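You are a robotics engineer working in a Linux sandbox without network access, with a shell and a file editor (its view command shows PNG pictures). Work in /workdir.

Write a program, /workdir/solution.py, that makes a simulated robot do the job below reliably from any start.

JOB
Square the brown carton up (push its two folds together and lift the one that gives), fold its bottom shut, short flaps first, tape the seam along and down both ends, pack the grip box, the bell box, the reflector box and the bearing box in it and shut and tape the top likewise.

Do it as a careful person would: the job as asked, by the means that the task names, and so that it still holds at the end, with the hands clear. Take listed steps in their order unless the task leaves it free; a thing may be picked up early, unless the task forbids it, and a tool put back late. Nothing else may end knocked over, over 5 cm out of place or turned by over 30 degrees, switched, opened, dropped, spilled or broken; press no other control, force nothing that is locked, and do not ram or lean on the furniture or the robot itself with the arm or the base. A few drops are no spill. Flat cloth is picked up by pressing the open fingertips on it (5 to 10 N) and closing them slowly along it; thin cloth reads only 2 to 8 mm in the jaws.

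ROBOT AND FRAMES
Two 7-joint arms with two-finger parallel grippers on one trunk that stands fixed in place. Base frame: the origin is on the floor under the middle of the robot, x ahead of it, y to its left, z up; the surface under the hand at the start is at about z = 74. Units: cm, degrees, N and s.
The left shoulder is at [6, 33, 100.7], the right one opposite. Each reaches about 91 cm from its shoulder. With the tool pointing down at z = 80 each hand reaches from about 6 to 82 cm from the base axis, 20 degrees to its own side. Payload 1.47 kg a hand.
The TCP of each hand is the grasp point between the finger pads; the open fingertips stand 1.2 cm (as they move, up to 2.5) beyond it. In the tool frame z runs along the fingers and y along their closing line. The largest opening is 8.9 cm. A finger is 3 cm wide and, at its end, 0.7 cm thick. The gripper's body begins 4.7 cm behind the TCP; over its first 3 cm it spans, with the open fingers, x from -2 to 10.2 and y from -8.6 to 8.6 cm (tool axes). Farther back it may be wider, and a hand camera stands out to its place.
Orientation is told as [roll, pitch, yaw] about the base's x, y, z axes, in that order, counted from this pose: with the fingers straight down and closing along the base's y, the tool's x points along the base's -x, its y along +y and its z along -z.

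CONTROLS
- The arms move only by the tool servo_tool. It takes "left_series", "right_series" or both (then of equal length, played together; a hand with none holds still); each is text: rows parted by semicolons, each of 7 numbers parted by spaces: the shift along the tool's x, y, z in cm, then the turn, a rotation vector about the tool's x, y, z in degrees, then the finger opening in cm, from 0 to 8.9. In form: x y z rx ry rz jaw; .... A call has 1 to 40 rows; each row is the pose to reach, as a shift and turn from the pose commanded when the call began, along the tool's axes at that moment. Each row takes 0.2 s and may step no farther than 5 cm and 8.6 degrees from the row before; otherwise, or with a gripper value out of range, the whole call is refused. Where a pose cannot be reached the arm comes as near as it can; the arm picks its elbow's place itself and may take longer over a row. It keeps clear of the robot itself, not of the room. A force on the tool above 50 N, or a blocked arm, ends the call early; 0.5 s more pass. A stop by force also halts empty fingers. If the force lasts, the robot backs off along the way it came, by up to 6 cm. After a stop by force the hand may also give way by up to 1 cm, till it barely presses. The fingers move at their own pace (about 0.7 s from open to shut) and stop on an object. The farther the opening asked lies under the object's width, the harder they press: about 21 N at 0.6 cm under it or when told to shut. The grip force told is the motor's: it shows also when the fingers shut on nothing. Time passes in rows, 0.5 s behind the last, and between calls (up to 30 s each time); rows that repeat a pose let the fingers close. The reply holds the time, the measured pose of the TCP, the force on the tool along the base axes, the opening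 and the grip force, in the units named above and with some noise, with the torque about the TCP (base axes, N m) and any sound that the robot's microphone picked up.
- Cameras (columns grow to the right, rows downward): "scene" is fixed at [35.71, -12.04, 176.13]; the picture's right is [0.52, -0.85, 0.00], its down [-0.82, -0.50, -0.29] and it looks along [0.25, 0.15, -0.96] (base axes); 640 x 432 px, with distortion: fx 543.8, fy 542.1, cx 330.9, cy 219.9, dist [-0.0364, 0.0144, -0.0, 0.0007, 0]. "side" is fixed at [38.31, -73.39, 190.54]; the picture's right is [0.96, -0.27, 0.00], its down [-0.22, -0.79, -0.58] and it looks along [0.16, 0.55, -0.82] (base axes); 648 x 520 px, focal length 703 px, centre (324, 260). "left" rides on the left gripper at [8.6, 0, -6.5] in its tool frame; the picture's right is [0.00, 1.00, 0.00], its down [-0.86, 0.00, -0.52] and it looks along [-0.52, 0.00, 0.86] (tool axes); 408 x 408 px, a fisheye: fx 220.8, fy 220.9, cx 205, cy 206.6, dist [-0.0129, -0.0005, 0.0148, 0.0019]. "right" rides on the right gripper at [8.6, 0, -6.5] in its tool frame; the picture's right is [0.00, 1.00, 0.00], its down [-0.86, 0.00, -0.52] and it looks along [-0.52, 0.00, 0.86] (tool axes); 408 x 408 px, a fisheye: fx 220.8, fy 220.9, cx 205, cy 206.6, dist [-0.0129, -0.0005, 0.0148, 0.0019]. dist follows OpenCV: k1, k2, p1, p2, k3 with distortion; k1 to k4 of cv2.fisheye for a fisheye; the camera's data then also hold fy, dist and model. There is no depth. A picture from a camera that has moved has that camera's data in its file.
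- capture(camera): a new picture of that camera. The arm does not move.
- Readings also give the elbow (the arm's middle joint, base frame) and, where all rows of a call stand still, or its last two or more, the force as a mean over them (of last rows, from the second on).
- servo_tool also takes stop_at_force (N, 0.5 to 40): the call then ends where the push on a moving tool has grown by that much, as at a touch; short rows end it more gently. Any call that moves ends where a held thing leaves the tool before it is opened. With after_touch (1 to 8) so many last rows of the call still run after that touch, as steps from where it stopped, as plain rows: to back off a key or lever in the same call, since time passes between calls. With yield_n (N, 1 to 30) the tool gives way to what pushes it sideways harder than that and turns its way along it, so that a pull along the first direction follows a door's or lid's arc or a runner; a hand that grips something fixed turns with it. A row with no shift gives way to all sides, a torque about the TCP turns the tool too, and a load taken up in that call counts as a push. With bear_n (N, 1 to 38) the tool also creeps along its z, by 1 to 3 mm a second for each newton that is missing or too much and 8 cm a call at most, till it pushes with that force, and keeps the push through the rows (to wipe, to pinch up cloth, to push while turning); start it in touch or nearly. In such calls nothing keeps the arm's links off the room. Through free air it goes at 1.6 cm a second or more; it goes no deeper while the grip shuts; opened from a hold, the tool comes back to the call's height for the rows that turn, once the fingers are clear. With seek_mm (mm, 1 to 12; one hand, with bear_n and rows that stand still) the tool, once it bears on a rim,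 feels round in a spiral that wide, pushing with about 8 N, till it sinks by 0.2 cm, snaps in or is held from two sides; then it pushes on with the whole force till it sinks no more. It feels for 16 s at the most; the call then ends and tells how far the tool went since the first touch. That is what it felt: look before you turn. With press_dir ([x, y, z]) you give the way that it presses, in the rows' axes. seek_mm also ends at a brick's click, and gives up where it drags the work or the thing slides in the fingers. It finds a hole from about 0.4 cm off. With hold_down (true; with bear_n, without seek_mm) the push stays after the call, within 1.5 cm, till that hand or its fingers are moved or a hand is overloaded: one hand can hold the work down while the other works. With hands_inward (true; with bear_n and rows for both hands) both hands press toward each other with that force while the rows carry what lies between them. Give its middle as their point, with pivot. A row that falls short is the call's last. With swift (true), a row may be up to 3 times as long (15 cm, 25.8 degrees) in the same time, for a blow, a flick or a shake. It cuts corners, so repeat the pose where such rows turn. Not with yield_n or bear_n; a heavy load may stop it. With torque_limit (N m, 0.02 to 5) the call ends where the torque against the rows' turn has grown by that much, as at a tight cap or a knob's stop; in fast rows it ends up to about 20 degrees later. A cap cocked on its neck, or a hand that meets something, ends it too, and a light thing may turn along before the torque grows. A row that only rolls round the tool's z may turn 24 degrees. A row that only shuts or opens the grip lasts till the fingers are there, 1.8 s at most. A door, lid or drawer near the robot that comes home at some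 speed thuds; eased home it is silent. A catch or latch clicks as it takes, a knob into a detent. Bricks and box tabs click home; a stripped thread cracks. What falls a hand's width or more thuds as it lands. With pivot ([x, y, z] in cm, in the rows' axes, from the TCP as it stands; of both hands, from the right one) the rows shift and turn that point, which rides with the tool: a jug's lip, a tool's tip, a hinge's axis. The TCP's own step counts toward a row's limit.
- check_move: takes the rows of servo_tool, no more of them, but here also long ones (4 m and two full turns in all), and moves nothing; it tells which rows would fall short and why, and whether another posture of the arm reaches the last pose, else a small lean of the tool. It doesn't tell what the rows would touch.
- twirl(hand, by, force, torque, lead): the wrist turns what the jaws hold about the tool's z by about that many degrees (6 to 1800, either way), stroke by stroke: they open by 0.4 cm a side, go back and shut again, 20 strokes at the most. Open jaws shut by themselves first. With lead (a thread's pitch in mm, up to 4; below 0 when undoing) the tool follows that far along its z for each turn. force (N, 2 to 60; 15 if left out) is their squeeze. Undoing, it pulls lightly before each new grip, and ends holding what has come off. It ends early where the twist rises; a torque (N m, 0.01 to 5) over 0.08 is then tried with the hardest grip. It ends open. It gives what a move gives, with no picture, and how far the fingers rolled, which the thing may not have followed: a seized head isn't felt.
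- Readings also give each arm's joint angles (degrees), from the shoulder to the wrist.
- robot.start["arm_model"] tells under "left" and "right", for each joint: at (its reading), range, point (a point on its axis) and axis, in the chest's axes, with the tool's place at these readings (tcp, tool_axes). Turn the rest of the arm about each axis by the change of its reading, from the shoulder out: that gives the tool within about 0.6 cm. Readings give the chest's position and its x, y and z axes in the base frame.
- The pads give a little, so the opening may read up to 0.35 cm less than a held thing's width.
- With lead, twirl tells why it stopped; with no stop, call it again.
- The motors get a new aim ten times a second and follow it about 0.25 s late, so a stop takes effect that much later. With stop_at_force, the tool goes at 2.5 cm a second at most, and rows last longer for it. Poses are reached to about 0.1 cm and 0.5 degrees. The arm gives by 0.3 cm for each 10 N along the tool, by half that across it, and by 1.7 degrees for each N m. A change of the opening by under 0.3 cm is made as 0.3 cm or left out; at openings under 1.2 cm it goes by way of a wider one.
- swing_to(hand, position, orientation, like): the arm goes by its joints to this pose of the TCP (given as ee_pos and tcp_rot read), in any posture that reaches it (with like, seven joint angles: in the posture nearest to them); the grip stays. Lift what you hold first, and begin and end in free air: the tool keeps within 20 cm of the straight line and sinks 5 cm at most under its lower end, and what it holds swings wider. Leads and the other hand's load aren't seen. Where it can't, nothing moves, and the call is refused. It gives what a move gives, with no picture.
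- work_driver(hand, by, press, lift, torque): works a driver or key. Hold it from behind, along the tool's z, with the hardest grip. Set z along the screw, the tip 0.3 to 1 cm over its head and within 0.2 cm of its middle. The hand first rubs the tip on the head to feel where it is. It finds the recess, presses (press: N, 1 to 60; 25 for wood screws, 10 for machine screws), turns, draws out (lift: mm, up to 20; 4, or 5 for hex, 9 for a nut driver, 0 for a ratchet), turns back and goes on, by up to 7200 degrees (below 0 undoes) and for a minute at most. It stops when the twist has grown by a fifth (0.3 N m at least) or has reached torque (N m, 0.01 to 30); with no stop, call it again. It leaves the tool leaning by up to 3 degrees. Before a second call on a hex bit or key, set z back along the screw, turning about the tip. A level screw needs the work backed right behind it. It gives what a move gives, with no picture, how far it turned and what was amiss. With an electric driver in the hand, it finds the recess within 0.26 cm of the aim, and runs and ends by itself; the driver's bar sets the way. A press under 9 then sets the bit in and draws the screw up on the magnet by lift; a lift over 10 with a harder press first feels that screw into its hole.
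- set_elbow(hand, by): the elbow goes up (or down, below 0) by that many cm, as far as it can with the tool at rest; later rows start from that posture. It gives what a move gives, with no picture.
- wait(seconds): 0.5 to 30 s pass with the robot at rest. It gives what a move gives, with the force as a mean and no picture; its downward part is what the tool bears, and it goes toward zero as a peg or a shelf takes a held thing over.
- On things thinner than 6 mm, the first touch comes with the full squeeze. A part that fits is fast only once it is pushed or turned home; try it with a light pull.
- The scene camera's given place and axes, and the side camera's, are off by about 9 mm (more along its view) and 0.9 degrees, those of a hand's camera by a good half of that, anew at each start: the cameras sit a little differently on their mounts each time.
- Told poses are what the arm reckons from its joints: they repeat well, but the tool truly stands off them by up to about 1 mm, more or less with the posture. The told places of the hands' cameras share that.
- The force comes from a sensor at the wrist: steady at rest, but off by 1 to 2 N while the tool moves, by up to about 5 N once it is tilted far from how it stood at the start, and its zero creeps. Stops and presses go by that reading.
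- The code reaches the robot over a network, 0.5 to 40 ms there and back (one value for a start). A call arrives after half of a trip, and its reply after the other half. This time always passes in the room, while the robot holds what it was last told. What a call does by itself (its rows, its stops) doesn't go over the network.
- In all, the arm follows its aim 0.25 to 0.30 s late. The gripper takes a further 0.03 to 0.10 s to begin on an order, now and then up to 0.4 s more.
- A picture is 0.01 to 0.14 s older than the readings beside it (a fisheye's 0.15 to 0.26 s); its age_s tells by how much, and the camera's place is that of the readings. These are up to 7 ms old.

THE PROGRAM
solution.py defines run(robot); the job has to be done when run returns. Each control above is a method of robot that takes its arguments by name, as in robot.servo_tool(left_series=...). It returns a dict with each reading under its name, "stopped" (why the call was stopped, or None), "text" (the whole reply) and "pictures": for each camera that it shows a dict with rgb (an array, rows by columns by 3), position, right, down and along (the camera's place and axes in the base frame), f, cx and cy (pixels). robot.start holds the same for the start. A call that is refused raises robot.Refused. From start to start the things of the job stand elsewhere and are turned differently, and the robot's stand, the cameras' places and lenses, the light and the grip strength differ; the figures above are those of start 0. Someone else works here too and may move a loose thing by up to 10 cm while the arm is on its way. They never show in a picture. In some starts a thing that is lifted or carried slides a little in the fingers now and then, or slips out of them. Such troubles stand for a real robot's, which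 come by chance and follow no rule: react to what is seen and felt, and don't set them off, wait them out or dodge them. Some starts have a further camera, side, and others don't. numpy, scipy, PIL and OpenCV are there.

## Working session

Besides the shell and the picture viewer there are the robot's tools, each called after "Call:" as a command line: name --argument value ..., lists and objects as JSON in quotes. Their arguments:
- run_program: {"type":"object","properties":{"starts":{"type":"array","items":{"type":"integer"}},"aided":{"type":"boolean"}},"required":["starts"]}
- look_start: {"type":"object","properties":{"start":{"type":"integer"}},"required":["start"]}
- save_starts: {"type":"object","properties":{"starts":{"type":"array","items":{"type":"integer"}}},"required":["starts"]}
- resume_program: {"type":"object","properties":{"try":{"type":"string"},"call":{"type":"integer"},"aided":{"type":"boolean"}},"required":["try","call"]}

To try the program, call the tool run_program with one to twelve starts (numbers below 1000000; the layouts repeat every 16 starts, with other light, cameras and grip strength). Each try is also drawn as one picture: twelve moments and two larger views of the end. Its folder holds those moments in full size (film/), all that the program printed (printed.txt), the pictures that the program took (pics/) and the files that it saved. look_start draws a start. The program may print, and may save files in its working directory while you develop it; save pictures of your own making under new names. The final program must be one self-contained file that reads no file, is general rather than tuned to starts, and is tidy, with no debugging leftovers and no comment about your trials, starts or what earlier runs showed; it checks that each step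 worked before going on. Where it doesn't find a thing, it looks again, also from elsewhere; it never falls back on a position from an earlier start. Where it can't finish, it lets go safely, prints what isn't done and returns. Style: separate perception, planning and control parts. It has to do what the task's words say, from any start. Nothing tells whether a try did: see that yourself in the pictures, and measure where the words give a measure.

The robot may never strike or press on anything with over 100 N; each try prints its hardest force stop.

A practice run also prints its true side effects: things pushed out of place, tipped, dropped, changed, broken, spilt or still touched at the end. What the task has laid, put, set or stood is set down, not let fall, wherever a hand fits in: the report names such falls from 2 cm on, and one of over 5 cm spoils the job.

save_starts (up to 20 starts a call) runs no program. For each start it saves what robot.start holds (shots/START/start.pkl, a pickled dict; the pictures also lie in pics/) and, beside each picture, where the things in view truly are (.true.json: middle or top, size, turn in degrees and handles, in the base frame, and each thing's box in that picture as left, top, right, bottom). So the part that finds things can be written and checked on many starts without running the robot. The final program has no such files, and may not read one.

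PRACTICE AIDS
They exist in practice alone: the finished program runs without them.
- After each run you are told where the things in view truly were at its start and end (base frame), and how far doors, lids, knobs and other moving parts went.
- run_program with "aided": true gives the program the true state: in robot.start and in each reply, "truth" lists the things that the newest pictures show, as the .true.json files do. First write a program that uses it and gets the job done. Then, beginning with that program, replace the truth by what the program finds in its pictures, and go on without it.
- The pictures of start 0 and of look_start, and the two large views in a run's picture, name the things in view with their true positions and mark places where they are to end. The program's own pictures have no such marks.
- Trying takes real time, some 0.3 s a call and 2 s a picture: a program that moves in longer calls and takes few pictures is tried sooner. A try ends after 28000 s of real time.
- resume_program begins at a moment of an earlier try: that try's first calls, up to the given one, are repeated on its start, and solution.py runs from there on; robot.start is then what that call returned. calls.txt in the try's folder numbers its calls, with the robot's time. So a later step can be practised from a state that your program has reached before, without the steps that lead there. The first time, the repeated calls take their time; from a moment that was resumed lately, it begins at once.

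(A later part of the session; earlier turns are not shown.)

```bash
cd /workdir; cat dev/src/i_job.py
```

```text
# ======================================================================================
# The job
# ======================================================================================

class Job:
    """The steps of the job. Each is repeated, after a new look at the carton, until its test holds."""

    def __init__(self, robot):
        self.arms = Arms(robot)
        self.eyes = Eyes(self.arms)
        self.bench = self.planner = self.carton = self.work_spot = self.gun_home = None
        self.guesses, self.pictures = (), ()
        self.spots, self.handled, self.inside = {}, [], {}
        self.slides, self.openings = 0, itertools.cycle(((-0.1, 32), (-0.15, 34), (0.05, 34), (-0.35, 34)))
        self.ends_taped = {'bottom': set(), 'top': set()}

    def steps(self):
        """Each step as its name, its test, its action and how often it may be tried."""
        def folded(carton):
            return min(carton.left_flap, carton.right_flap) > 25

        def shutting(end):
            return [(f'fold the short {end} flaps', lambda carton: carton.short_flaps > 0, self.fold_short_flaps, 5),
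                    (f'fold the long {end} flaps', folded, self.fold_long_flaps, 6),
                    (f'tape the {end}', lambda _: self.is_taped(end), lambda: self.tape(end), 9)]

        bottom, top = shutting('bottom'), shutting('top')
        return [('find the things', lambda carton: carton is not None, self.survey, 3),
                ('square the carton up', lambda carton: carton.corner > 82, self.square_up, 12),
                ('stand the carton up', lambda carton: carton.attitude is STANDING, self.stand_up, 3),
                bottom[0], ('turn the carton lengthwise', self.is_at_work_spot, self.move_to_work_spot, 4), *bottom[1:],
                ('turn the carton over', lambda carton: carton.lower_flaps > 0, self.turn_over, 7),
                ('spread the top flaps', lambda carton: carton.is_flared, self.flare, 5),
                *[(f'pack the {box.name}', lambda _, box=box: self.is_packed(box), lambda box=box: self.pack(box), 8)
                  for box in BOXES],
                *top]

    def run(self):
        steps = self.steps()
        for n, (name, *step) in enumerate(steps):
            if DEV.skip(self, n, name): continue  #DEV
            try:
                self.achieve(name, *step)
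            except Failed as why:
                print(f'Stopped: {why}. Not done: {", ".join(name for name, *_ in steps[n:])}.')
                break
        else:
            print('The carton is packed and taped.')
        self.arms.withdraw()

    def achieve(self, name, test, action, tries):
        """Tries the action till the test holds; a carton that has strayed from its work spot is brought back first."""
        for attempt in range(tries):
            if test(self.observe()):
                return
            strayed = self.work_spot and not self.gun_home and self.carton.spot.apart(self.work_spot) > 5
            try:
                (self.move_to_work_spot if strayed and attempt % 3 < 2 else action)()
            except Failed as why:
                print(f'Trying to {name}: {why}.')
                DEV.failed(self)  #DEV
                self.arms.withdraw()
        if not test(self.observe()):
            raise Failed(f'could not {name}')

    def observe(self):
        """The carton; it is looked for anew after each action that may have changed it, and so is the gun."""
        if self.guesses:
            self.carton, self.pictures = self.eyes.find_carton(self.guesses)
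            if self.carton.is_flared and self.handled:
                self.inside = self.eyes.look_inside(self.carton, self.handled)
            self.guesses = ()
        if self.gun_home and self.find_gun().facing(self.gun_home.yaw, 360).apart(self.gun_home) < 3.5:
            self.gun_home = None
        return self.carton

    def approach(self, plan, *outcomes):
        """Brings the hands over the carton for a plan, after which it may be as in one of the outcomes."""
        self.guesses = (self.carton,)
        paths = paths_of(plan)
        self.arms.enter(paths)
        self.confirm_carton(paths)
        self.arms.tare(*paths)
        self.guesses = (*outcomes, self.carton)

    def confirm_carton(self, hands):
        return self.eyes.confirm(hands, self.carton.spot, lambda pictures: fit_carton(pictures, self.carton))

    def survey(self):
        for pictures in self.eyes.overviews():
            fit = fit_carton(pictures, FLAT_CARTON.at(Spot(60, -15, 90)), 35, 90)
            print('  survey', fit)  #DEV
            if fit.is_sure(0.4):
                break
        else:
            raise Failed('the carton is not found')
        carton, pictures = self.eyes.calibrate(FLAT_CARTON.at(fit.spot.facing(90)), pictures)
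        self.bench = Bench(pictures[:2], carton.spot)
        self.planner = Planner(self.arms.models, self.bench)
        self.spots = {'tape gun': Spot(55, -45, 0), **{box.name: Spot(62, 15, 0) for box in BOXES}}
        self.find_gun(pictures[1:2])
        for box in BOXES:
            self.find_box(box, pictures[:1] + pictures[2:5])
        self.bench.note_tray(np.median([self.spots[box.name] for box in BOXES], 0))
        self.carton = carton
        DEV.carton(carton, None, pictures[:2])  #DEV

    def locate(self, name, hand, fit_in, pictures):
        """Finds a thing in these pictures, if any are given, or else in new ones, and notes its spot."""
        fit = pictures and fit_in(pictures, 30)
        if fit: print('  survey', name, np.round(fit.values, 1), round(fit.share, 2), fit.count, DEV.true(name))  #DEV
        if not (fit and fit.is_sure(0.5)):
            fit = self.eyes.find(name, hand, self.spots[name], fit_in)
        self.spots[name] = fit.spot
        return fit

    def find_gun(self, pictures=()):
        near = self.spots['tape gun']
        spot = self.locate('tape gun', 'right', lambda shots, reach: fit_gun(shots, near, reach, 180), pictures).spot
        self.bench.note_gun(spot)
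        return spot

    def find_box(self, box, pictures=()):
        """The box, with its size as it now lies, and its spot."""
        near = self.spots[box.name]
        fit = self.locate(box.name, 'left', lambda shots, reach: fit_box(shots, box, near, reach=reach), pictures)
        box = box._replace(size=fit.values[3:])
        self.bench.note_box(box, fit.spot)
        return box, fit.spot

    def square_up(self):
        if self.carton.corner > 15:
            return self.overbend()
        goal = self.planner.opening_spot(self.carton.spot, 1.5 * 2 ** self.slides)
        return self.open_up(*next(self.openings)) if goal == self.carton.spot else self.slide(goal)

    def slide(self, goal):
        plan, arms = self.planner.choose(slide_plans(self.carton.spot, goal), HERE), self.arms
        self.approach(plan, self.carton.at(goal))
        self.slides += 1
        arms.feel_in(plan['near'])
        arms.move(0.5, rest=3, **plan['press'])
        shifts = arms.press(9, dict.fromkeys(HANDS, -Z), 1.5, 0.035)
        lag = {hand: arms.lag(hand) for hand in HANDS}
        arms.move(0.8, rest=2, **offset(plan['slide'], shifts))
        print('    slid', arms.load('left'), arms.load('right'), *[arms.lag(h) - lag[h] for h in HANDS])  #DEV
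        arms.move(0.3, rest=2, **{hand: shifted(arms.aim[hand], level(arms.lag(hand) - lag[hand])) for hand in HANDS})
        arms.move(1.5, **plan['away'])

    def open_up(self, rise, force):
        """Pushes the folds together with that force and lifts one; rise sets how high the fingers take it."""
        spot, arms = self.carton.spot, self.arms
        plan = self.planner.choose([opening_plan(rise)], spot)
        half_open = spot.point(X * (FOLD - OPENING_SHIFT - LONG / 2 - SHORT / 2 * cos(30)))
        self.approach(plan, self.carton._replace(x=half_open[0], y=half_open[1], corner=30))
        arms.move(**plan['near'])
        arms.feel_in(plan['down'], 9)
        arms.move(0.3, rest=3, **plan['push'])
        shifts = arms.press(force, {hand: -SIDE[hand] * heading(spot.yaw) for hand in HANDS}, 3.0)
        squeeze = 1.0 + np.linalg.norm(shifts['left'] - shifts['right']) / 2
        arms.move(rest=2, **plan_at(spot, opening_plan(rise, squeeze))['give'])
        print('    gave', rise, force, arms.load('left'), arms.load('right'))  #DEV
        if np.linalg.norm(arms.load('right')) > 7.8:
            arms.move(**plan['undo'])
            arms.move(0.5, **plan['down'])
            raise Failed('the fold does not give')
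        if np.linalg.norm(arms.load('right')) < 1.5:
            raise Failed('the fingers have slipped off the fold')
        arms.move(**plan['raise'])
        print('    raised', arms.load('left'), arms.load('right'))  #DEV
        arms.move(**plan['ease'])
        arms.move(**plan['away'])

    def overbend(self):
        carton, arms = self.carton, self.arms
        fold = LONG / 2 + SHORT / 2 * cos(carton.corner)
        plan = self.planner.choose([overbend_plan(fold, carton.corner)], carton.spot)
        square = carton.spot.point(X * (fold - LONG / 2))
        self.approach(plan, carton._replace(x=square[0], y=square[1], corner=90))
        arms.move(**plan['near'])
        arms.feel_in(plan['down'], 9)
        for stage in ('raise', 'leave', 'bend'):
            arms.move(1.5, **plan[stage])
            print('   ', stage, arms.load('left'), arms.load('right'))  #DEV
        arms.wait(15)
        arms.move(**plan['ease'])
        arms.move(**plan['away'])

    def squeeze(self, plans, spot, outcome):
        """Squeezes the carton between both hands, moves it and sets it down."""
        left, right = (self.planner.choose(options, spot) for options in plans)
        plan, arms = {name: left[name] | right[name] for name in left}, self.arms
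        self.approach(plan, outcome)
        arms.feel_in(plan['near'])
        arms.move(0.4, rest=3, **plan['squeeze'])
        print('    squeeze', arms.load('left'), arms.load('right'))  #DEV
        if np.linalg.norm(arms.load('left') - arms.load('right')) < 4:
            arms.move(**plan['near'])
            raise Failed('the carton is not between the hands')
        arms.move(1.5, **plan['turn'])
        print('    turned', arms.load('left'), arms.load('right'))  #DEV
        arms.move(0.25, rest=1, **plan['lower'])
        arms.move(0.5, **plan['loose'])
        arms.move(**plan['away'])

    def stand_up(self):
        self.squeeze(stand_up_plans(), self.carton.spot, self.carton._replace(attitude=STANDING, corner=90))

    def turn_over(self):
        carton = self.carton
        if carton.attitude is STANDING:
            outcome = carton.with_flaps(90, 90)._replace(attitude=ON_END)
        else:
            outcome = carton.with_flaps(0, 0)._replace(attitude=STANDING, lower_flaps=90)
        self.squeeze(flip_plans(carton.attitude), carton.spot, outcome)

    def bend_flaps(self, plans, outcome, hold, jam=None):
        """Bends two flaps, holds them there so that they take a set, and lets them come back."""
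        plan, arms = self.planner.choose(plans, self.carton.spot), self.arms
        self.approach(plan, outcome)
        arms.feel_in(plan['near'])
        jammed = arms.move(rest=2, touch=jam, **plan['fold'])
        print('    folded', jammed, arms.load('left'), arms.load('right'))  #DEV
        if jammed:
            arms.move(1.0, **plan['near'])
            arms.move(**plan['over'])
            return False
        arms.wait(hold)
        arms.move(**plan['ease'])
        arms.move(**plan['away'])
        return True

    def fold_short_flaps(self):
        self.bend_flaps(short_flap_plans(self.carton.middle), self.carton._replace(short_flaps=88), 20)

    def fold_long_flaps(self):
        carton = self.carton
        plans = long_flap_plans(carton.middle, min(carton.left_flap, carton.right_flap, 0))
        if not self.bend_flaps(plans, carton.with_flaps(88, 50), 15, jam=14):
            print('The long flaps catch on the short ones, which are bent down again.')
            self.observe()
            self.fold_short_flaps()

    def flare(self):
        self.bend_flaps(flare_plans(self.carton.middle), self.carton.with_flaps(0, -FLARE), 10)

    def is_at_work_spot(self, carton):
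        return self.work_spot is not None and carton.spot.apart(self.work_spot) < 2.5

    def haul(self, plan):
        """Shuts the right hand on a thing and slides it over the table."""
        arms = self.arms
        arms.feel_in(plan['down'])
        arms.grip(right=0.0)
        print('    pinch', arms.width('right'))  #DEV
        try:
            if arms.width('right') < 0.15:
                raise Failed('there is nothing between the fingers')
            if arms.move(1.0, 4, rest=2, touch=12, **plan['slide']):
                raise Failed('something is in the way')
        finally:
            arms.grip(right=plan['down']['right'][0].jaw)
        arms.move(**plan['away'])

    def move_to_work_spot(self):
        """Brings the carton to the spot where it is taped and packed, by an open flap or else by its walls."""
        carton, planner = self.carton, self.planner
        self.work_spot = self.work_spot or planner.work_spot(carton.spot, self.spots)
        way = planner.way(carton.spot, self.work_spot, rectangle(LONG + 1, SHORT + 1), 3)
        if carton.right_flap < 10:
            plan = planner.choose(carton_haul_plans(carton, way), HERE)
            self.approach(plan, carton.at(self.work_spot))
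            self.haul(plan)
        else:
            self.squeeze(carry_plans(carton, way), HERE, carton.at(self.work_spot))

    def return_gun(self):
        """Slides the gun back to the spot from which it was taken."""
        spot = self.spots['tape gun'].facing(self.gun_home.yaw, 360)
        self.bench.note_carton(self.carton)
        try:
            way = self.planner.way(spot, self.gun_home, GUN_OUTLINE, 9, ['tape gun'])
            plan = self.planner.choose(gun_haul_plans(way), HERE, ignore=['tape gun'])
        finally:
            self.bench.forget('carton')
        self.guesses = (self.carton,)
        self.arms.enter(paths_of(plan))
        self.arms.tare('right')
        self.haul(plan)

    def is_taped(self, end):
        if len(self.ends_taped[end]) == 2: print('  cover', seam_cover(self.pictures, self.carton)); DEV.ends(self)  #DEV
        return not self.gun_home and len(self.ends_taped[end]) == 2 and seam_cover(self.pictures, self.carton) > 0.85

    def tape(self, end):
        if self.gun_home:
            return self.return_gun()
        carton, planner, arms = self.carton, self.planner, self.arms
        spot, top = carton.spot, top_of(carton.middle)
        gun_spot, plans = self.find_gun(), tape_plans(top)
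        choice = planner.rank(plans, spot, held=HELD_GUN, ignore=['tape gun'])
        plan, last_pitch = plan_at(spot, plans[choice]), LAST_PITCHES[choice]
        taking = planner.taking(gun_spot, carton, plan)
        second_hold = planner.choose(second_hold_plans(top), spot)
        first_hold = planner.choose(first_hold_plans(top), spot, then=[second_hold])
        self.guesses = (carton,)
        arms.park()
        arms.turn_for('left', paths_of(first_hold, second_hold)['left'])
        arms.enter(paths_of(taking, plan))
        self.eyes.confirm(['right'], gun_spot, lambda pictures: fit_gun(pictures, gun_spot), 360)
        arms.tare('right')
        gun, self.gun_home = TapeGun(arms, self.eyes, taking), gun_spot
        try:
            gun.take()
            arms.move(4.5, 8, rest=2, **first_hold['over'])
            self.confirm_carton(['left'])
            gun.weigh(plan['beside']['right'], (last_pitch, FIRST_PITCH))
            self.guesses = (carton.with_flaps(90, 90), carton)
            self.draw_tape(gun, plan, tape_track(top, last_pitch), first_hold, second_hold)
        except Failed:
            with contextlib.suppress(Failed):
                gun.back_off()
            arms.withdraw(['left'])
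            raise
        finally:
            self.ends_taped[end] |= gun.ends_taped
            gun.put_back()

    def draw_tape(self, gun, plan, track, first_hold, second_hold):
        """Draws the gun along the track; the left hand holds the carton first ahead of it and then behind it."""
        spot, (first, seam, edge, last) = self.carton.spot, track
        self.hold_down(first_hold)
        gun.check_hold()
        gun.move(plan['near']['right'])
        gun.roll(spot, first)
        self.let_up(first_hold)
        gun.roll(spot, seam)
        self.hold_down(second_hold)
        gun.glide(spot, edge)
        gun.roll(spot, last)
        gun.move(plan['away']['right'], 1.0)
        self.let_up(second_hold)

    def hold_down(self, plan):
        arms = self.arms
        arms.move(4.5, 8, rest=2, **plan['over'])
        arms.tare('left')
        arms.move(**plan['near'])
        if arms.move(0.5, rest=3, touch=30, **plan['press']):
            raise Failed('the long flaps do not go down')
        arms.press(15, {'left': -Z}, 1.5)

    def let_up(self, plan):
        self.arms.move(1.0, **plan['near'])
        self.arms.move(**plan['away'])
        self.arms.park(['left'])

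    def is_packed(self, box):
        home = SLOTS[box.name].home
        return box.name in self.inside and (not home or self.inside[box.name].centre[0] / home > 0.9)

    def pack(self, box):
        return self.push(box) if box.name in self.inside else self.bring(box)

    def bring(self, usual):
        """Picks a box up and sets it down in the carton; if that fails, it is set down where it was."""
        arms, (box, spot) = self.arms, self.find_box(usual)
        pick, put = self.planner.packing(box, spot, self.inside.values(), self.carton)
        arms.enter(paths_of(pick, plan_at(self.carton.spot, put)))
        seen = self.eyes.confirm(['left'], spot, lambda pictures: fit_box(pictures, box, spot),
                                 90 if box.size[0] == box.size[1] else 180)
        pick = {name: offset(stage, {'left': seen.centre - spot.centre}) for name, stage in pick.items()}
        self.guesses = (self.carton,)
        arms.move(**pick['near'])
        arms.feel_in(pick['down'])
        try:
            arms.grip(left=0.0)
            self.check_grip(box)
            self.handled += [usual] * all(other is not usual for other in self.handled)
            arms.move(2.0, **pick['lift'])
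            self.check_grip(box)
            arms.move(rest=2, **plan_at(self.carton.spot, put)['above'])
            self.check_grip(box)
            put = plan_at(self.confirm_carton(['left']), put)
            self.lower(box, put)
        except Failed:
            if arms.width('left') > 1 and arms.pose('left').p[2] > TABLE + 12:
                arms.move(left=pick['lift']['left'][::-1])
                arms.move(1.0, touch=4, left=shifted(pick['lift']['left'][0], -3.5 * Z))
            arms.grip(left=pick['down']['left'][0].jaw)
            raise
        arms.grip(left=put['rise']['left'][0].jaw)
        self.bench.forget(box.name)
        arms.move(1.0, **put['rise'])
        arms.move(2.0, **put['away'])

    def check_grip(self, box):
        print('    width', self.arms.width('left'))  #DEV
        if abs(self.arms.width('left') - box.size[1]) > 0.6:
            raise Failed('it is not between the fingers')

    def lower(self, box, put):
        """Lowers the held box till it is felt to stand on the carton's floor."""
        arms = self.arms
        try:
            arms.move(2.0, **put['inside'])
            arms.move(1.0, touch=4, **offset(put['set'], {'left': -0.8 * Z}))
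            print('    set', arms.pose('left').p - put['set']['left'][0].p)  #DEV
            self.check_grip(box)
            if arms.pose('left').p[2] > put['set']['left'][0].p[2] + 1.9:
                raise Failed('it met something on its way down')
        except Failed:
            arms.move(2.0, **put['above'])
            raise

    def push(self, box):
        arms, plans = self.arms, push_plans(self.inside[box.name], SLOTS[box.name].home)
        plan = self.planner.choose(plans, self.carton.spot, ignore=self.bench.layers)
        self.approach(plan)
        arms.move(2.0, **plan['near'])
        arms.feel_in(plan['down'])
        arms.move(0.6, touch=6, **plan['push'])
        arms.move(1.5, **plan['away'])


def run(robot):
    DEV.begin(robot)  #DEV
    Job(robot).run()
```

```bash
cd /workdir; cat dev/src/c_see.py
```

```text
# ======================================================================================
# Perception: pictures and the fit of a shape's outline to them
# ======================================================================================

class Picture:
    """One picture of a hand's fisheye camera, its colours scaled so that the table is a neutral 1.

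    mount is that camera's error of place and axes, shared by all its pictures.
    """

    def __init__(self, data, mount):
        self.mount = mount
        self.told_place = vec(*data['position'])
        self.told_axes = np.column_stack([data['right'], data['down'], data['along']])
        self.focal = vec(data['f'], data.get('fy', data['f']))
        self.centre = vec(data['cx'], data['cy'])
        self.warp = np.r_[np.asarray(data.get('dist', (0, 0, 0, 0)))[3::-1], 1]
        rgb = cv2.GaussianBlur(np.asarray(data['rgb'], np.float32), (0, 0), 0.7)
        self.size = vec(*rgb.shape[1::-1])
        rows, columns = np.mgrid[0:rgb.shape[0]:4, 0:rgb.shape[1]:4]
        pixels = rgb[rows, columns][self.clear(np.stack([columns, rows], -1))]
        grey = vec(1, 1, 1)
        for spread in (0.3, 0.15):
            share = pixels / grey
            dull = (np.ptp(share, axis=1) < spread * share.max(1)) & (pixels.max(1) > 40) & (pixels.max(1) < 200)
            if dull.sum() > 50:
                grey = np.median(pixels[dull], 0)
        self.rgb = rgb / grey.astype(np.float32)
        self.hsv = cv2.cvtColor(self.rgb, cv2.COLOR_RGB2HSV)

    def frame(self):
        return self.told_place + self.told_axes @ self.mount[:3], turned(self.told_axes, self.mount[3:])

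    def project(self, points):
        place, axes = self.frame()
        local = (points - place) @ axes
        side = np.linalg.norm(local[..., :2], axis=-1, keepdims=True) + 1e-9
        angle = np.minimum(np.arctan2(side, local[..., 2:]), 1.5)
        return self.centre + self.focal * local[..., :2] / side * angle * np.polyval(self.warp, angle ** 2)

    def rays(self, pixels):
        """The directions in which these pixels look."""
        flat = (pixels - self.centre) / self.focal
        radius = np.linalg.norm(flat, axis=1, keepdims=True) + 1e-9
        angles = np.linspace(0, 1.5, 60)
        angle = np.interp(radius, angles * np.polyval(self.warp, angles ** 2), angles)
        return np.hstack([flat / radius * np.sin(angle), np.cos(angle)]) @ self.frame()[1].T

    def clear(self, pixels):
        """Which pixels lie in the picture and are not hidden by the hand itself."""
        across, down = np.moveaxis((pixels - self.centre) / self.focal, -1, 0)
        inside = np.all((pixels > 2) & (pixels < self.size - 3), -1) & (np.hypot(across, down) < 1.0)
        return inside & ((down < 0.08) | ((np.abs(across) < 0.22) & (down < 0.5)))

    def mask(self, tint):
        hue, saturation, value = np.moveaxis(self.hsv, -1, 0)
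        return ((np.abs(wrap(hue - tint.hue)) < tint.spread) & (saturation > tint.saturation[0])
                & (saturation <= tint.saturation[1]) & (value > 0.25)).astype(np.float32)

    def strength(self, tint):
        """How much of the tint's hue each pixel holds; greys give 0."""
        hue, saturation, value = np.moveaxis(self.hsv, -1, 0)
        return saturation * value * np.exp(-(wrap(hue - tint.hue) / (2 * tint.spread + 2)) ** 2)


def sample(image, pixels):
    """The image's values at these pixels, interpolated."""
    flat = np.float32(pixels).reshape(-1, 1, 2)
    parts = [cv2.remap(image, flat[i:i + 30000], None, cv2.INTER_LINEAR) for i in range(0, len(flat), 30000)]
    return np.concatenate(parts or [np.zeros(0)]).reshape(pixels.shape[:-1] + image.shape[2:])


def edge_marks(blocks, spacing):
    """Points along the blocks' edges, each as its block, its place in that block and the edge's direction."""
    marks = []
    for i, (_, _, half) in enumerate(blocks):
        for axis in np.flatnonzero(half > 0.5):
            count = math.ceil(2 * half[axis] / spacing)
            for signs in ((1, 1), (1, -1), (-1, 1), (-1, -1)):
                marks += [(i, half * np.insert(vec(*signs), axis, k), np.eye(3)[axis])
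                          for k in (np.arange(count) + 0.5) / count * 2 - 1]
    return [np.array(part) for part in zip(*marks)]


def block_points(blocks, index, local):
    centres, axes, _ = map(np.array, zip(*blocks))
    return centres[index] + np.einsum('nij,nj->ni', axes[index], local)


def blocked(blocks, eye, points):
    """Which lines of sight through these points meet a block."""
    centres, axes, halves = map(np.array, zip(*blocks))
    start = np.einsum('mji,mj->mi', axes, eye - centres)
    way = np.einsum('mji,nj->nmi', axes, points - eye) + 1e-12
    ends = (-halves - start) / way, (halves - start) / way
    return (np.minimum(*ends).max(2) < np.maximum(*ends).min(2)).any(1)


def outline(picture, blocks, marks):
    """The marks on the blocks' outline in a picture: their numbers, pixels and outward normals."""
    index, local, direction = marks
    points = block_points(blocks, index, local)
    along = block_points(blocks, index, local + direction) - points
    eye = picture.frame()[0]
    out = np.cross(along, points - eye)
    out /= np.linalg.norm(out, axis=1, keepdims=True) + 1e-9
    out[blocked(blocks, eye, points + 0.03 * out)] *= -1
    pixels = picture.project(points)
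    keep = np.flatnonzero(picture.clear(pixels))
    for offset, solid in ((0.03, False), (0.4, False), (0.9, False), (-0.5, True)):
        keep = keep[blocked(blocks, eye, points[keep] + offset * out[keep]) == solid]
    tangents = picture.project(points[keep] + 0.1 * along[keep]) - pixels[keep]
    normals = tangents[:, ::-1] * [1, -1] / (np.linalg.norm(tangents, axis=1, keepdims=True) + 1e-9)
    outward = picture.project(points[keep] + 0.1 * out[keep]) - pixels[keep]
    return keep, pixels[keep], normals * np.sign((normals * outward).sum(1, keepdims=True))


def colour_edges(picture, tint, pixels, normals, reach):
    """Where, along each normal, the tint gives way to something else; nan where it doesn't."""
    offsets = np.arange(-reach - 3, reach + 3.1, 0.5)
    line = pixels[:, None] + offsets[:, None] * normals[:, None]
    strength, tinted = sample(picture.strength(tint), line), sample(picture.mask(tint), line)
    drop = np.maximum(strength[:, 4:-8] - strength[:, 8:-4], 0)
    real = (np.maximum(tinted[:, :-12], tinted[:, 3:-9]) > 0.5) & (strength[:, 12:] < 0.5 * strength[:, 1:-11])
    offsets = offsets[6:-6]
    score = drop * real * picture.clear(line[:, 12:]) * np.exp(-(offsets / reach) ** 2)
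    weight = drop ** 2 * (np.abs(offsets - offsets[score.argmax(1)][:, None]) < 2.1)
    return np.where(score.max(1) > 0.025, weight @ offsets / (weight.sum(1) + 1e-12), np.nan)


class Fit(namedtuple('Fit', 'values share count')):
    """The values fitted, the share of the outline that then lies on an edge, and how many marks that is."""

    @property
    def spot(self):
        return Spot(*self.values[:3])

    def is_sure(self, share):
        return self.share > share and self.count > 15


def fit_outline(pictures, shape, tint, start, doubt, mounts=(), spacing=1.0):
    """Fits shape(*values) to the tint's edges in the pictures; doubt says how sure each start value is.

    The cameras' mounts that are named are corrected along with it.
    """
    size = len(start)
    prior = np.r_[start, 0.0, np.zeros(6 * len(mounts))]
    doubt = np.r_[doubt, 0.4, np.tile([0.6] * 3 + [0.6] * 3, len(mounts))]
    values = np.concatenate([prior[:size + 1], *mounts])
    marks = edge_marks(shape(*start), spacing)

    def misses(values, seen):
        for i, mount in enumerate(mounts):
            mount[:] = values[size + 1 + 6 * i:][:6]
        points = block_points(shape(*values[:size]), *marks[:2])
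        return np.concatenate([((picture.project(points[keep]) - edges) * normals).sum(1) + values[size]
                               for picture, keep, edges, normals in seen])

    for reach in (14, 10, 7, 5, 4, 3, 3):
        blocks, seen, total = shape(*values[:size]), [], 0
        for picture in pictures:
            keep, pixels, normals = outline(picture, blocks, marks)
            offsets = colour_edges(picture, tint, pixels, normals, reach)
            found = np.isfinite(offsets)
            seen.append((picture, keep[found], (pixels + offsets[:, None] * normals)[found], normals[found]))
            total += len(keep)
        slope = np.column_stack([misses(values + 0.01 * step, seen) for step in np.eye(len(values))])
        miss = misses(values, seen)
        slope = (slope - miss[:, None]) / 0.01
        change = np.zeros(len(values))
        for _ in range(4):
            weight = 0.5 / (1 + ((miss + slope @ change) / (reach / 4)) ** 2)
            change = np.linalg.solve(slope.T * weight @ slope + np.diag(doubt ** -2),
                                     (prior - values) / doubt ** 2 - slope.T * weight @ miss)
        values = values + change
        miss = misses(values, seen)
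    count = int((np.abs(miss) < 1.3).sum())
    return Fit(values[:size], count / max(total, 1), count)


def likely_places(pictures, blocks, tint, around, reach, yaws):
    """The best few x, y, yaw near around for blocks given at the origin, by where the tint is seen."""
    cell = 0.5 if reach < 15 else 1.0
    index, local, _ = edge_marks(blocks, 3.0)
    points = block_points(blocks, index, local * 0.85)
    points = points[np.random.default_rng(0).permutation(len(points))[:150]]
    low, high = points.min(0) - 3, points.max(0) + 3
    rim = [vec(x, y, high[2] - 3) for x in np.linspace(low[0], high[0], 5) for y in np.linspace(low[1], high[1], 5)
           if x in (low[0], high[0]) or y in (low[1], high[1])]
    weights = np.r_[np.full(len(points), 1 / len(points)), np.full(len(rim), -0.5 / len(rim))]
    points = np.vstack([points, rim])
    points[:, 2] = points[:, 2].round()
    half, margin = round(reach / cell), math.ceil(np.hypot(*points.T[:2]).max() / cell) + 1
    line = np.arange(-half - margin, half + margin + 1) * cell
    ground = np.stack(np.meshgrid(around[0] + line, around[1] + line, [0.0], indexing='ij'), -1)[:, :, 0]
    masks, layers = [picture.mask(tint) for picture in pictures], {}
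    for z in set(points[:, 2].astype(int)):
        votes = []
        for picture, mask in zip(pictures, masks):
            pixels = picture.project(ground + z * Z)
            votes.append(np.where(picture.clear(pixels), sample(mask, pixels), 2))
        layers[z] = np.where(np.min(votes, 0) > 1, 0.2, np.min(votes, 0))
    scores = np.zeros((len(yaws), 2 * half + 1, 2 * half + 1))
    for score, yaw in zip(scores, yaws):
        for (x, y, z), weight in zip(points @ rot(Z, yaw).T, weights):
            i, j = margin + round(x / cell), margin + round(y / cell)
            score += weight * layers[round(z)][i:i + 2 * half + 1, j:j + 2 * half + 1]
    places, apart = [], round(3 / cell)
    while len(places) < 4 and scores.max() > 0.25:
        k, i, j = np.unravel_index(scores.argmax(), scores.shape)
        places.append((around[0] + (i - half) * cell, around[1] + (j - half) * cell, yaws[k]))
        scores[:, max(i - apart, 0):i + apart + 1, max(j - apart, 0):j + apart + 1] = 0
    return places


def best_fit(fits):
    return max(fits, key=lambda fit: fit.count * fit.share ** 2)


def find_shape(pictures, shape, tint, near, reach, turn, extra=(), doubt=(), spacing=1.0):
    """The best fit of shape(x, y, yaw, *extra) within a reach and a turn of the spot near."""
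    def fit_from(place):
        return fit_outline(pictures, shape, tint, [*place, *extra], [3, 3, 15, *doubt], spacing=spacing)

    fits = [fit_from(near)]
    if not fits[0].is_sure(0.8):
        yaws = near.yaw + np.arange(-turn, turn + 1, 6)
        for place in likely_places(pictures, shape(0, 0, 0, *extra), tint, near, reach, yaws):
            fits.append(fit_from(place))
            if fits[-1].is_sure(0.8):
                break
    return best_fit(fits)


def fit_carton(pictures, guess, reach=12, turn=36):
    flaps = 12 if guess.attitude is STANDING else 0.01
    return find_shape(pictures, guess.shape, CARTON_TINT, guess.spot, reach, turn, guess[3:6], (12, flaps, flaps))


def fit_gun(pictures, near, reach=12, turn=48):
    return find_shape(pictures, gun_blocks, GUN_TINT, near, reach, turn, spacing=0.5)


def fit_box(pictures, box, near, floor=TRAY_FLOOR, reach=12):
    """Fits a box on whichever face it lies; the values end with its length, width and height."""
    def shape(*values):
        return box_blocks(*values, floor=floor)

    fits = []
    for size in box.attitudes():
        fit = find_shape(pictures, shape, box.tint, near, reach, 90, size, [0.001] * 3, 0.5)
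        fits.append(fit._replace(values=np.r_[fit.values[:3], size]))
        if fit.is_sure(0.7):
            break
    return best_fit(fits)


def seam_cover(pictures, carton):
    """The share of the seam along which both flaps show the tape's fuller colour."""
    local = np.array([[(x, y, top_of(carton.middle)) for y in (-4.6, -1.0, 1.0, 4.6)] for x in np.linspace(-9, 9, 19)])
    covered = np.zeros(len(local), bool)
    for picture in pictures:
        pixels = picture.project(carton.spot.point(local))
        saturation = sample(picture.hsv[..., 1], pixels)
        covered |= picture.clear(pixels).all(1) & (saturation[:, 1:3].min(1) > saturation[:, ::3].min(1) + 0.12)
    return covered.mean()


def slip_fit(picture, hand, grasp):
    """How the gun in a hand lies off its grasp: its shift and its pitch about the pads, both in its own axes.

    The outline of its hub tells, or the end of its handle if the hub is out of sight.
    """
    def sight_lines(blob):
        pixels = blob[:, 0].astype(float)
        inside = (pixels[:, 1] > 2) & (np.linalg.norm((pixels - picture.centre) / picture.focal, axis=1) < 1.02)
        return picture.rays(pixels[inside]) @ axes

    def misses(values, rays):
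        R = rot(Y, values[3])
        start, ways = (eye - grasp.p - values[:3]) @ R + grasp.p - HUB, rays @ R
        return np.r_[np.linalg.norm(start - ways * (start[2] / ways[:, 2:]), axis=1) - HUB_RADIUS, values[1:3] / 5]

    axes = hand.R @ grasp.R.T
    eye = (picture.frame()[0] - hand.p) @ axes + grasp.p
    mask = cv2.morphologyEx(picture.mask(GLARING_GUN_TINT).astype(np.uint8), cv2.MORPH_OPEN, np.ones((5, 5)))
    blobs = sorted(cv2.findContours(mask, cv2.RETR_EXTERNAL, cv2.CHAIN_APPROX_NONE)[0], key=cv2.contourArea)
    for blob in [blob for blob in blobs[::-1] if cv2.contourArea(blob) > 2500]:
        rays, (column, _, width, height) = sight_lines(blob), cv2.boundingRect(blob)
        if width > 85:
            fit = least_squares(misses, np.zeros(4), loss='soft_l1', f_scale=0.03, x_scale=[1, 1, 1, 8], args=[rays])
            fit = least_squares(misses, fit.x, loss='cauchy', f_scale=0.03, x_scale=[1, 1, 1, 8], args=[rays])
            if np.median(np.abs(fit.fun)) < 0.08:
                return fit.x
        elif height > 150 and column < picture.centre[0] < column + width:
            return vec((eye + rays * (HANDLE_END[2] - eye[2]) / rays[:, 2:])[:, 0].max() - HANDLE_END[0], 0, 0, 0)
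    raise Failed('the tape gun is not seen in the hand')


# ======================================================================================
# Perception: what stands on the table
# ======================================================================================

class Bench:
    """A map of the table: its front edge, and for each kind of obstacle its height and the distance to it."""

    CELL, CORNER, SIZE = 0.5, vec(20, -90), (190, 310)

    def __init__(self, pictures, carton):
        """The flat carton, which lies at this spot in the pictures, is left out."""
        self.ground = np.dstack([np.moveaxis(np.indices(self.SIZE), 0, -1) * self.CELL + self.CORNER,
                                 np.full(self.SIZE, TABLE)])
        rgb, nearest = np.ones(self.SIZE + (3,), np.float32), np.full(self.SIZE, np.inf)
        for picture in pictures:
            pixels = picture.project(self.ground)
            distance = np.linalg.norm(self.ground - picture.frame()[0], axis=-1)
            better = picture.clear(pixels) & (distance < nearest)
            rgb[better], nearest[better] = sample(picture.rgb, pixels)[better], distance[better]
        _, saturation, value = np.moveaxis(cv2.cvtColor(rgb, cv2.COLOR_RGB2HSV), -1, 0)
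        bare = np.isfinite(nearest) & (saturation < 0.2) & (value > 0.65) & (value < 1.5)
        rows = cv2.erode(bare.astype(np.uint8), np.ones((5, 1))).argmax(0) - 2
        self.edge = self.CORNER[0] + self.CELL * np.median(rows[np.abs(self.ground[0, :, 1] - carton.y) < 35])
        local = (self.ground - carton.centre) @ rot(Z, carton.yaw)
        rest = (np.isfinite(nearest) & (self.ground[..., 0] > self.edge + 1.5)
                & np.any(np.abs(local[..., :2]) > [FOLD + 1.5, LONG_HINGE + FLAP + 1.5], -1))
        self.layers = {}
        self.value = np.minimum(value, 1.1)
        self._lay('board', 30, self._hulls(rest & (value > 1.5) & (saturation < 0.25)
                                           & (self.ground[..., 0] > self.edge + 28)), 1)
        self.coloured = rest & (saturation > 0.3) & (value >= 0.55)
        self.rgb = rgb  #DEV

    def _hulls(self, mask):
        filled = np.zeros(self.SIZE, np.uint8)
        for blob in cv2.findContours(mask.astype(np.uint8), cv2.RETR_EXTERNAL, cv2.CHAIN_APPROX_SIMPLE)[0]:
            if cv2.boundingRect(blob)[2] * self.CELL > 16:
                cv2.fillConvexPoly(filled, cv2.convexHull(blob), 1)
        return filled

    def _lay(self, name, height, mask, least):
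        mask = cv2.morphologyEx(mask.astype(np.uint8), cv2.MORPH_OPEN, np.ones((least, least)))
        outside, inside = (cv2.distanceTransform(part, cv2.DIST_L2, cv2.DIST_MASK_PRECISE) for part in (1 - mask, mask))
        self.layers[name] = height, np.clip((outside - inside + mask) * self.CELL, -3, 99)

    def note(self, name, height, mask):
        """Enters a known thing, which then no longer counts among the unknown coloured ones."""
        self._lay(name, height, mask, 1)
        self.coloured &= self.layers[name][1] > 3.5
        self._lay('other things', 7, self.coloured, 5)

    def _under(self, spot, size):
        return np.all(np.abs((self.ground - spot.centre) @ rot(Z, spot.yaw))[..., :2] < size[:2] / 2, -1)

    def note_box(self, box, spot):
        self.note(box.name, box.size[2] + 0.4, self._under(spot, box.size))

    def note_gun(self, spot):
        discs = [np.linalg.norm(self.ground - spot.point(vec(x, y, TABLE)), axis=-1) < r for x, y, r in GUN_DISCS]
        self.note('tape gun', GUN_HEIGHT, np.any(discs, 0))

    def note_carton(self, carton):
        self._lay('carton', 2 * (carton.middle - TABLE) + 5, self._under(carton.spot, vec(LONG + 1, SHORT + 1)), 1)

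    def note_tray(self, near):
        """Finds the dark tray by its rim, within a few cm of a place, and enters it."""
        grid = np.meshgrid(*[np.arange(-8, 8.1, 0.5)] * 2, np.arange(0, 180, 3))
        spots = np.stack(grid, -1).reshape(-1, 3) + level(near)
        inner, outer = (self.value[self._cells(rectangle(*TRAY + margin), spots)].mean(1) for margin in (-1.2, 2.4))
        spot = Spot(*spots[np.argmax(outer - inner)])
        self._lay('tray', 1.4, self._under(spot, TRAY), 1)
        self._lay('tray rim', 1.4, self._under(spot, TRAY) & ~self._under(spot, TRAY - 1.6), 1)

    def _cells(self, points, spots):
        """The cells under the points of each spot's frame."""
        places = (spots[:, :2] - self.CORNER) @ [[1], [1j]] + np.exp(1j * np.radians(spots[:, 2:])) * (points[:, :2] @ [1, 1j])
        return tuple(np.clip(part / self.CELL + 0.5, 0, size - 1).astype(int)
                     for part, size in zip((places.real, places.imag), self.SIZE))

    def forget(self, name):
        self.layers.pop(name, None)

    def clearance(self, points, spots, ignore=()):
        """For each spot, how near the points of its frame come to an obstacle; 5 cm at the most."""
        least = np.full(len(spots), 5.0)
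        for name, (height, distance) in self.layers.items():
            near = points[points[:, 2] < TABLE + height + 5]
            if len(near) and name not in ignore:
                beside, above = distance[self._cells(near, spots)], near[:, 2] - TABLE - height
                apart = np.hypot(np.maximum(beside, 0), np.maximum(above, 0)) + np.minimum(np.maximum(beside, above), 0)
                least = np.minimum(least, apart.min(1))
        return least
```

```bash
cd /workdir; cat dev/src/g_eyes.py; cat dev/src/z_dev.py | head -75; cat dev/st.py; cat dev/shots.py
```

```text
# ======================================================================================
# Control: looking
# ======================================================================================

class Eyes:
    """Takes pictures with the hands' cameras, from one place after another till a thing is found."""

    def __init__(self, arms):
        self.arms = arms
        self.mounts = {hand: np.zeros(6) for hand in HANDS}

    def picture(self, hand):
        data = self.arms.robot.capture(camera=hand)['pictures'][hand]
        DEV.shot(hand, data, self)  #DEV
        return Picture(data, self.mounts[hand])

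    def look(self, **poses):
        self.arms.enter({hand: [self.arms.models[hand].within_reach(pose)] for hand, pose in poses.items()})
        return [self.picture(hand) for hand in poses]

    def look_round(self, target, hands, first=()):
        """Pictures of a place, each time from elsewhere."""
        for angle, out, up in (*first, (125, 20, 28), (150, 24, 38), (95, 18, 42)):
            yield self.look(**{hand: view_pose(target + out * heading(angle * SIDE[hand]) + up * Z, target, Z)
                               for hand in hands})

    def overviews(self):
        """Pictures of the whole table, each time from elsewhere."""
        for ahead, up, aside in ((52, 46, 0), (45, 52, 10), (50, 50, -10)):
            yield self.look(**{hand: view_pose(vec(ahead, y + aside, TABLE + up), vec(58, y + aside, TABLE), X)
                               for hand, y in (('left', 10), ('right', -36))})

    def calibrate(self, carton, pictures):
        """Finds how the cameras sit on the hands, from pictures of the flat carton with the wrists turned."""
        target = carton.spot.point(TABLE * Z)
        for hand, model in self.arms.models.items():
            toward = unit(level(target - model.shoulder))
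            back = np.clip(np.linalg.norm(level(target - model.shoulder)) - 56, 0, 30)
            poses = [view_pose(target - toward * (back + more) + aside * np.cross(Z, toward) + up * Z, target,
                               rot(Z, turn) @ toward)
                     for turn, more, aside, up in ((-65, 6, 8, 30), (0, 0, 0, 26), (65, 10, -8, 38))]
            self.arms.enter({hand: [model.within_reach(pose) for pose in poses]})
            for pose in poses:
                self.arms.move(4.5, 8, rest=2, **{hand: model.within_reach(pose)})
                pictures = pictures + [self.picture(hand)]
        fit = fit_outline(pictures, carton.shape, CARTON_TINT, carton[:3], [3, 3, 10], list(self.mounts.values()))
        print('  calibrated', fit, self.mounts)  #DEV
        if not fit.is_sure(0.8):
            for mount in self.mounts.values():
                mount[:] = 0
            raise Failed('the pictures of the carton do not agree')
        return carton.at(fit.spot), pictures

    def find_carton(self, guesses):
        """The carton as it is now, starting from the guess that suits best, and the pictures that show it."""
        target = guesses[0].spot.point(Z * guesses[0].blocks()[0].centre[2])
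        for n, pictures in enumerate(self.look_round(target, HANDS)):
            fits = [fit_carton(pictures, guess, 12 + 6 * n, 36 + 27 * n) for guess in guesses]
            fit = best_fit(fits)
            guess = next(guess for guess, other in zip(guesses, fits) if other is fit)
            print('  carton', *[f'{np.round(f.values, 1)} {f.share:.2f} {f.count}' for f in fits], sep='\n     ')  #DEV
            DEV.carton(guess, fit, pictures)  #DEV
            if fit.is_sure(0.7 - 0.075 * n):
                return Carton(*fit.values, *guess[6:]).facing(np.mean([each.yaw for each in guesses])), pictures
        raise Failed('the carton is not found')

    def find(self, name, hand, near, fit_in):
        """The fit of a small thing; fit_in(pictures, reach) looks for it."""
        pictures = []
        for n, more in enumerate(self.look_round(near.point(Z * (TABLE + 2)), [hand], [(170, 6, 30)])):
            pictures = pictures[-1:] + more
            fit = fit_in(pictures, 12 + 10 * n)
            print('  find', name, np.round(fit.values, 1), round(fit.share, 2), fit.count, DEV.true(name))  #DEV
            if fit.is_sure(0.6):
                return fit
        raise Failed(f'the {name} is not found')

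    def look_inside(self, carton, boxes):
        """Those of the boxes that lie in the open carton, as blocks in its frame."""
        pictures, inside = self.look(left=carton.spot.pose(inside_view())), {}
        fit = fit_carton(pictures, carton)
        spot = fit.spot.facing(carton.yaw) if fit.is_sure(0.7) else carton.spot
        for box in boxes:
            fit = fit_box(pictures, box, spot._replace(yaw=spot.yaw + 90), CARTON_FLOOR, 9)
            x, y, _ = (fit.spot.centre - spot.centre) @ rot(Z, spot.yaw)
            print('  inside', box.name, np.round([x, y, wrap(fit.spot.yaw - spot.yaw - 90, 180)], 1), fit.values[3:], round(fit.share, 2), fit.count, DEV.local(box.name))  #DEV
            if fit.is_sure(0.5) and abs(x) < LONG / 2 and abs(y) < SHORT / 2:
                inside[box.name], = box_blocks(x, y, fit.spot.yaw - spot.yaw, *fit.values[3:], floor=CARTON_FLOOR)
        return inside

    def confirm(self, hands, spot, fit_in, period=180, leeway=1.5):
        """Makes sure, from where the hands now are, that a thing has not been moved; gives its spot as seen."""
        fit = fit_in([self.picture(hand) for hand in hands])
        print('  confirm', np.round(np.subtract(fit.spot.facing(spot.yaw, period), spot), 1), round(fit.share, 2), fit.count)  #DEV
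        seen = fit.spot.facing(spot.yaw, period) if fit.is_sure(0.6) else spot
        if spot.apart(seen) > leeway:
            raise Failed('it has been moved')
        return seen


import pickle, zlib, base64, time, os, traceback
np.set_printoptions(precision=2, suppress=True, linewidth=170)
RESUME = None
STOP = 99
ENDS = 0
class Dev:
    def begin(s, robot):
        s.robot, s.calls, s.T, s.n, s.ns, s.ncart = robot, 0, {}, 0, 0, 0
        s.blob = pickle.loads(zlib.decompress(base64.b64decode(RESUME))) if RESUME else None
        if s.blob:
            s.calls = s.blob['calls']
            for k, v in s.blob['start'].items():
                if k not in robot.start: robot.start[k] = v
        s.start = {k: robot.start[k] for k in ('arm_model', 'chest position', 'chest axes')}
        s.take(robot.start)
        for name in ('servo_tool', 'swing_to', 'capture', 'wait', 'check_move'):
            def wrapped(f=getattr(robot, name), **k):
                s.calls += 1
                r = f(**k); s.take(r); return r
            setattr(robot, name, wrapped)
    def take(s, r):
        for t in r.get('truth') or []: s.T[t['name']] = t
        s.clock = r.get('clock', getattr(s, 'clock', 0))
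    def true(s, name):
        t = s.T.get(name) or s.T.get('red ' + name)
        return '' if not t else f"TRUE {t.get('handles', [t.get('centre')])[0]} {t.get('yaw')} tilt {t.get('tilt')}"
    def shot(s, hand, data, eyes):
        s.last = {**data, 'rgb': np.asarray(data['rgb'])}
        s.ns += 1
        ok, png = cv2.imencode('.png', s.last['rgb'][..., ::-1])
        pickle.dump((s.calls, hand, {**s.last, 'rgb': png}, eyes.mounts[hand].copy(), eyes.arms.pose(hand)[:], list(s.T.values())), open('shots.pkl', 'ab'))
    def carton(s, guess, fit, pictures):
        c = guess if fit is None else Carton(*fit.values, *guess[6:])
        ims = []
        for P in pictures:
            im = np.clip(P.rgb * 120, 0, 255).astype(np.uint8)[..., ::-1].copy(); blocks = c.blocks()
            keep, px, n = outline(P, blocks, edge_marks(blocks, 0.7)); off = colour_edges(P, CARTON_TINT, px, n, 4)
            for p, o in zip(px, off): cv2.circle(im, tuple(np.round(p).astype(int).tolist()), 1, (0, 255, 0) if abs(o) < 1.3 else (255, 0, 255), -1)
            ims.append(im[:320])
        cv2.imwrite(f'fit_{s.calls:04d}.jpg', np.hstack(ims))
        i = s.T.get('brown carton inside')
        if i: print('     TRUE', i.get('top') or i.get('centre'), i.get('yaw'), ' '.join(f"{''.join(w[0] for w in k.split()[2:])}={t['now']:.0f}" for k, t in sorted(s.T.items()) if k.startswith('brown') and 'now' in t))
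    def gun(s, arms):
        t = s.T.get('red tape gun')
        if not t: return ''
        h = arms.pose('right'); A = h.R @ GRASP.R.T; o = h.p - A @ GRASP.p
        a, b = (vec(*t['handles'][0]) - o) @ A, (vec(*t['centre']) - o) @ A
        return f'TRUE handle {a} centre {b} pitch {-math.degrees(math.atan2(b[2] - a[2], b[0] - a[0])):.1f}'
    def roller(s, gun, spot):
        h = gun.arms.pose('right'); A = h.R @ GRASP.R.T; o = h.p - A @ GRASP.p
        return 'at ' + str((h.p + A @ (gun.slip[:3] + rot(Y, gun.slip[3]) @ (ROLLER - GRASP.p)) - spot.centre) @ rot(Z, spot.yaw))
    def failed(s, job):
        import sys
        print('     in', ' > '.join(f'{f.name}:{f.lineno}' for f in traceback.extract_tb(sys.exc_info()[2])[1:]), 'call', s.calls)
        s.robot.capture(camera='scene')
    def local(s, name):
        t, i = s.T.get(name), s.T.get('brown carton inside')
        if not (t and i): return ''
        return f"TRUE {(vec(*t['centre']) - vec(*(i.get('top') or i.get('centre')))) @ rot(Z, wrap(i['yaw'], 180) + 180)} tilt {t.get('tilt')}"
    def ends(s, job):
        if not ENDS or getattr(s, 'ends_at', None) == job.carton[:3]: return
        s.ends_at = job.carton[:3]; c = job.carton; top = top_of(c.middle)
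        R = leaning(X, 12, -X)
        job.eyes.look(left=c.spot.pose(Pose(vec(-18, -2, top + 15) - R @ CAMERA_IN_TOOL, R, 8.8)))
        job.eyes.look(left=c.spot.pose(view_pose(vec(22, -10, top + 14), vec(8, 0, top - 2), Z)))
    def skip(s, job, n, name):
        if s.blob and n < s.blob['n']: return True
        if s.blob and n == s.blob['n']:
            b = s.blob; tup = lambda c: c and Carton(*c[:8], {0: STANDING, 1: LYING, 2: ON_END}[c[8]])
            job.carton, job.guesses = tup(b['carton']), tuple(map(tup, b['guesses']))
            job.spots = {k: Spot(*v) for k, v in b['spots'].items()}; job.ends_taped = b.get('ends', job.ends_taped); job.handled = [x for x in BOXES if x.name in b.get('handled', ())]; job.inside = {k: Block(*v) for k, v in b.get('inside', {}).items()}
            job.work_spot = b['work'] and Spot(*b['work'])
            for h in HANDS: job.eyes.mounts[h][:] = b['mounts'][h]; job.arms.aim[h] = Pose(*b['aim'][h])
"""load(run, n) -> (job-like namespace) from a saved state; needs a non-resume solution.py"""
import glob,pickle,zlib,base64,types
exec(open('/workdir/solution.py').read())
def load(run,n):
    d=glob.glob(f'/workdir/runs/{run}*')[0]; b=pickle.loads(zlib.decompress(base64.b64decode(open(f'{d}/state_{n:02d}.txt').read())))
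    tup = lambda c: c and Carton(*c[:8], {0: STANDING, 1: LYING, 2: ON_END}[c[8]])
    B=Bench.__new__(Bench); B.ground = np.dstack([np.moveaxis(np.indices(B.SIZE), 0, -1) * B.CELL + B.CORNER, np.full(B.SIZE, TABLE)])
    B.edge, B.coloured, B.layers = b['edge'], b['coloured'], {}
    for k, (h, m) in b['layers'].items(): B._lay(k, h, m, 1)
    M={h:ArmModel(h,b['start']) for h in HANDS}
    return types.SimpleNamespace(b=b,carton=tup(b['carton']),bench=B,models=M,planner=Planner(M,B),spots={k:Spot(*v) for k,v in b['spots'].items()})
def shots(run):
    d=glob.glob(f'/workdir/runs/{run}*')[0]; S=[];f=open(d+'/shots.pkl','rb')
    while True:
        try:s=pickle.load(f)
        except EOFError:break
        s[2]['rgb']=cv2.imdecode(s[2]['rgb'],1)[...,::-1]; S.append(s)
    return S
def audit(J,plan,name='',ignore=(),held=None):
    out=[]
    for k,st in plan.items():
        for h,ps in st.items():
            sp=min(J.models[h].spare(q.p,q.R[:,2]) for q in ps)
            if sp<2: out.append(f'{k}/{h[0]} spare {sp:.1f}')
            for L in J.bench.layers:
                if L in ignore: continue
                cl=J.bench.clearance(swept(ps,held),np.zeros((1,3)),[x for x in J.bench.layers if x!=L])[0]
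                if cl<1.5: out.append(f'{k}/{h[0]} {L} {cl:.1f}')
    print(name,'; '.join(out))
#!/usr/bin/env python
"""shots.py RUN  (list) | shots.py RUN i,j,k cols scale -> /tmp/m.png"""
import sys,glob,pickle,cv2,numpy as np
d=glob.glob(f'/workdir/runs/{sys.argv[1]}*')[0]
S=[];f=open(d+'/shots.pkl','rb')
while True:
    try:S.append(pickle.load(f))
    except EOFError:break
if len(sys.argv)==2:
    print(' '.join(f'{i}:{s[0]}{s[1][0]}' for i,s in enumerate(S)))
else:
    idx=[int(i) for i in sys.argv[2].split(',')];cols=int(sys.argv[3]);sc=float(sys.argv[4])
    ims=[]
    for i in idx:
        im=cv2.imdecode(S[i][2]['rgb'],1);im=cv2.resize(im,None,fx=sc,fy=sc,interpolation=cv2.INTER_CUBIC)
        cv2.putText(im,f'{i}:{S[i][0]}{S[i][1][0]}',(5,18),0,0.55,(0,255,255),1);ims.append(im)
    while len(ims)%cols:ims.append(np.zeros_like(ims[0]))
    cv2.imwrite('/tmp/m.png',np.vstack([np.hstack(ims[i:i+cols]) for i in range(0,len(ims),cols)]))
```

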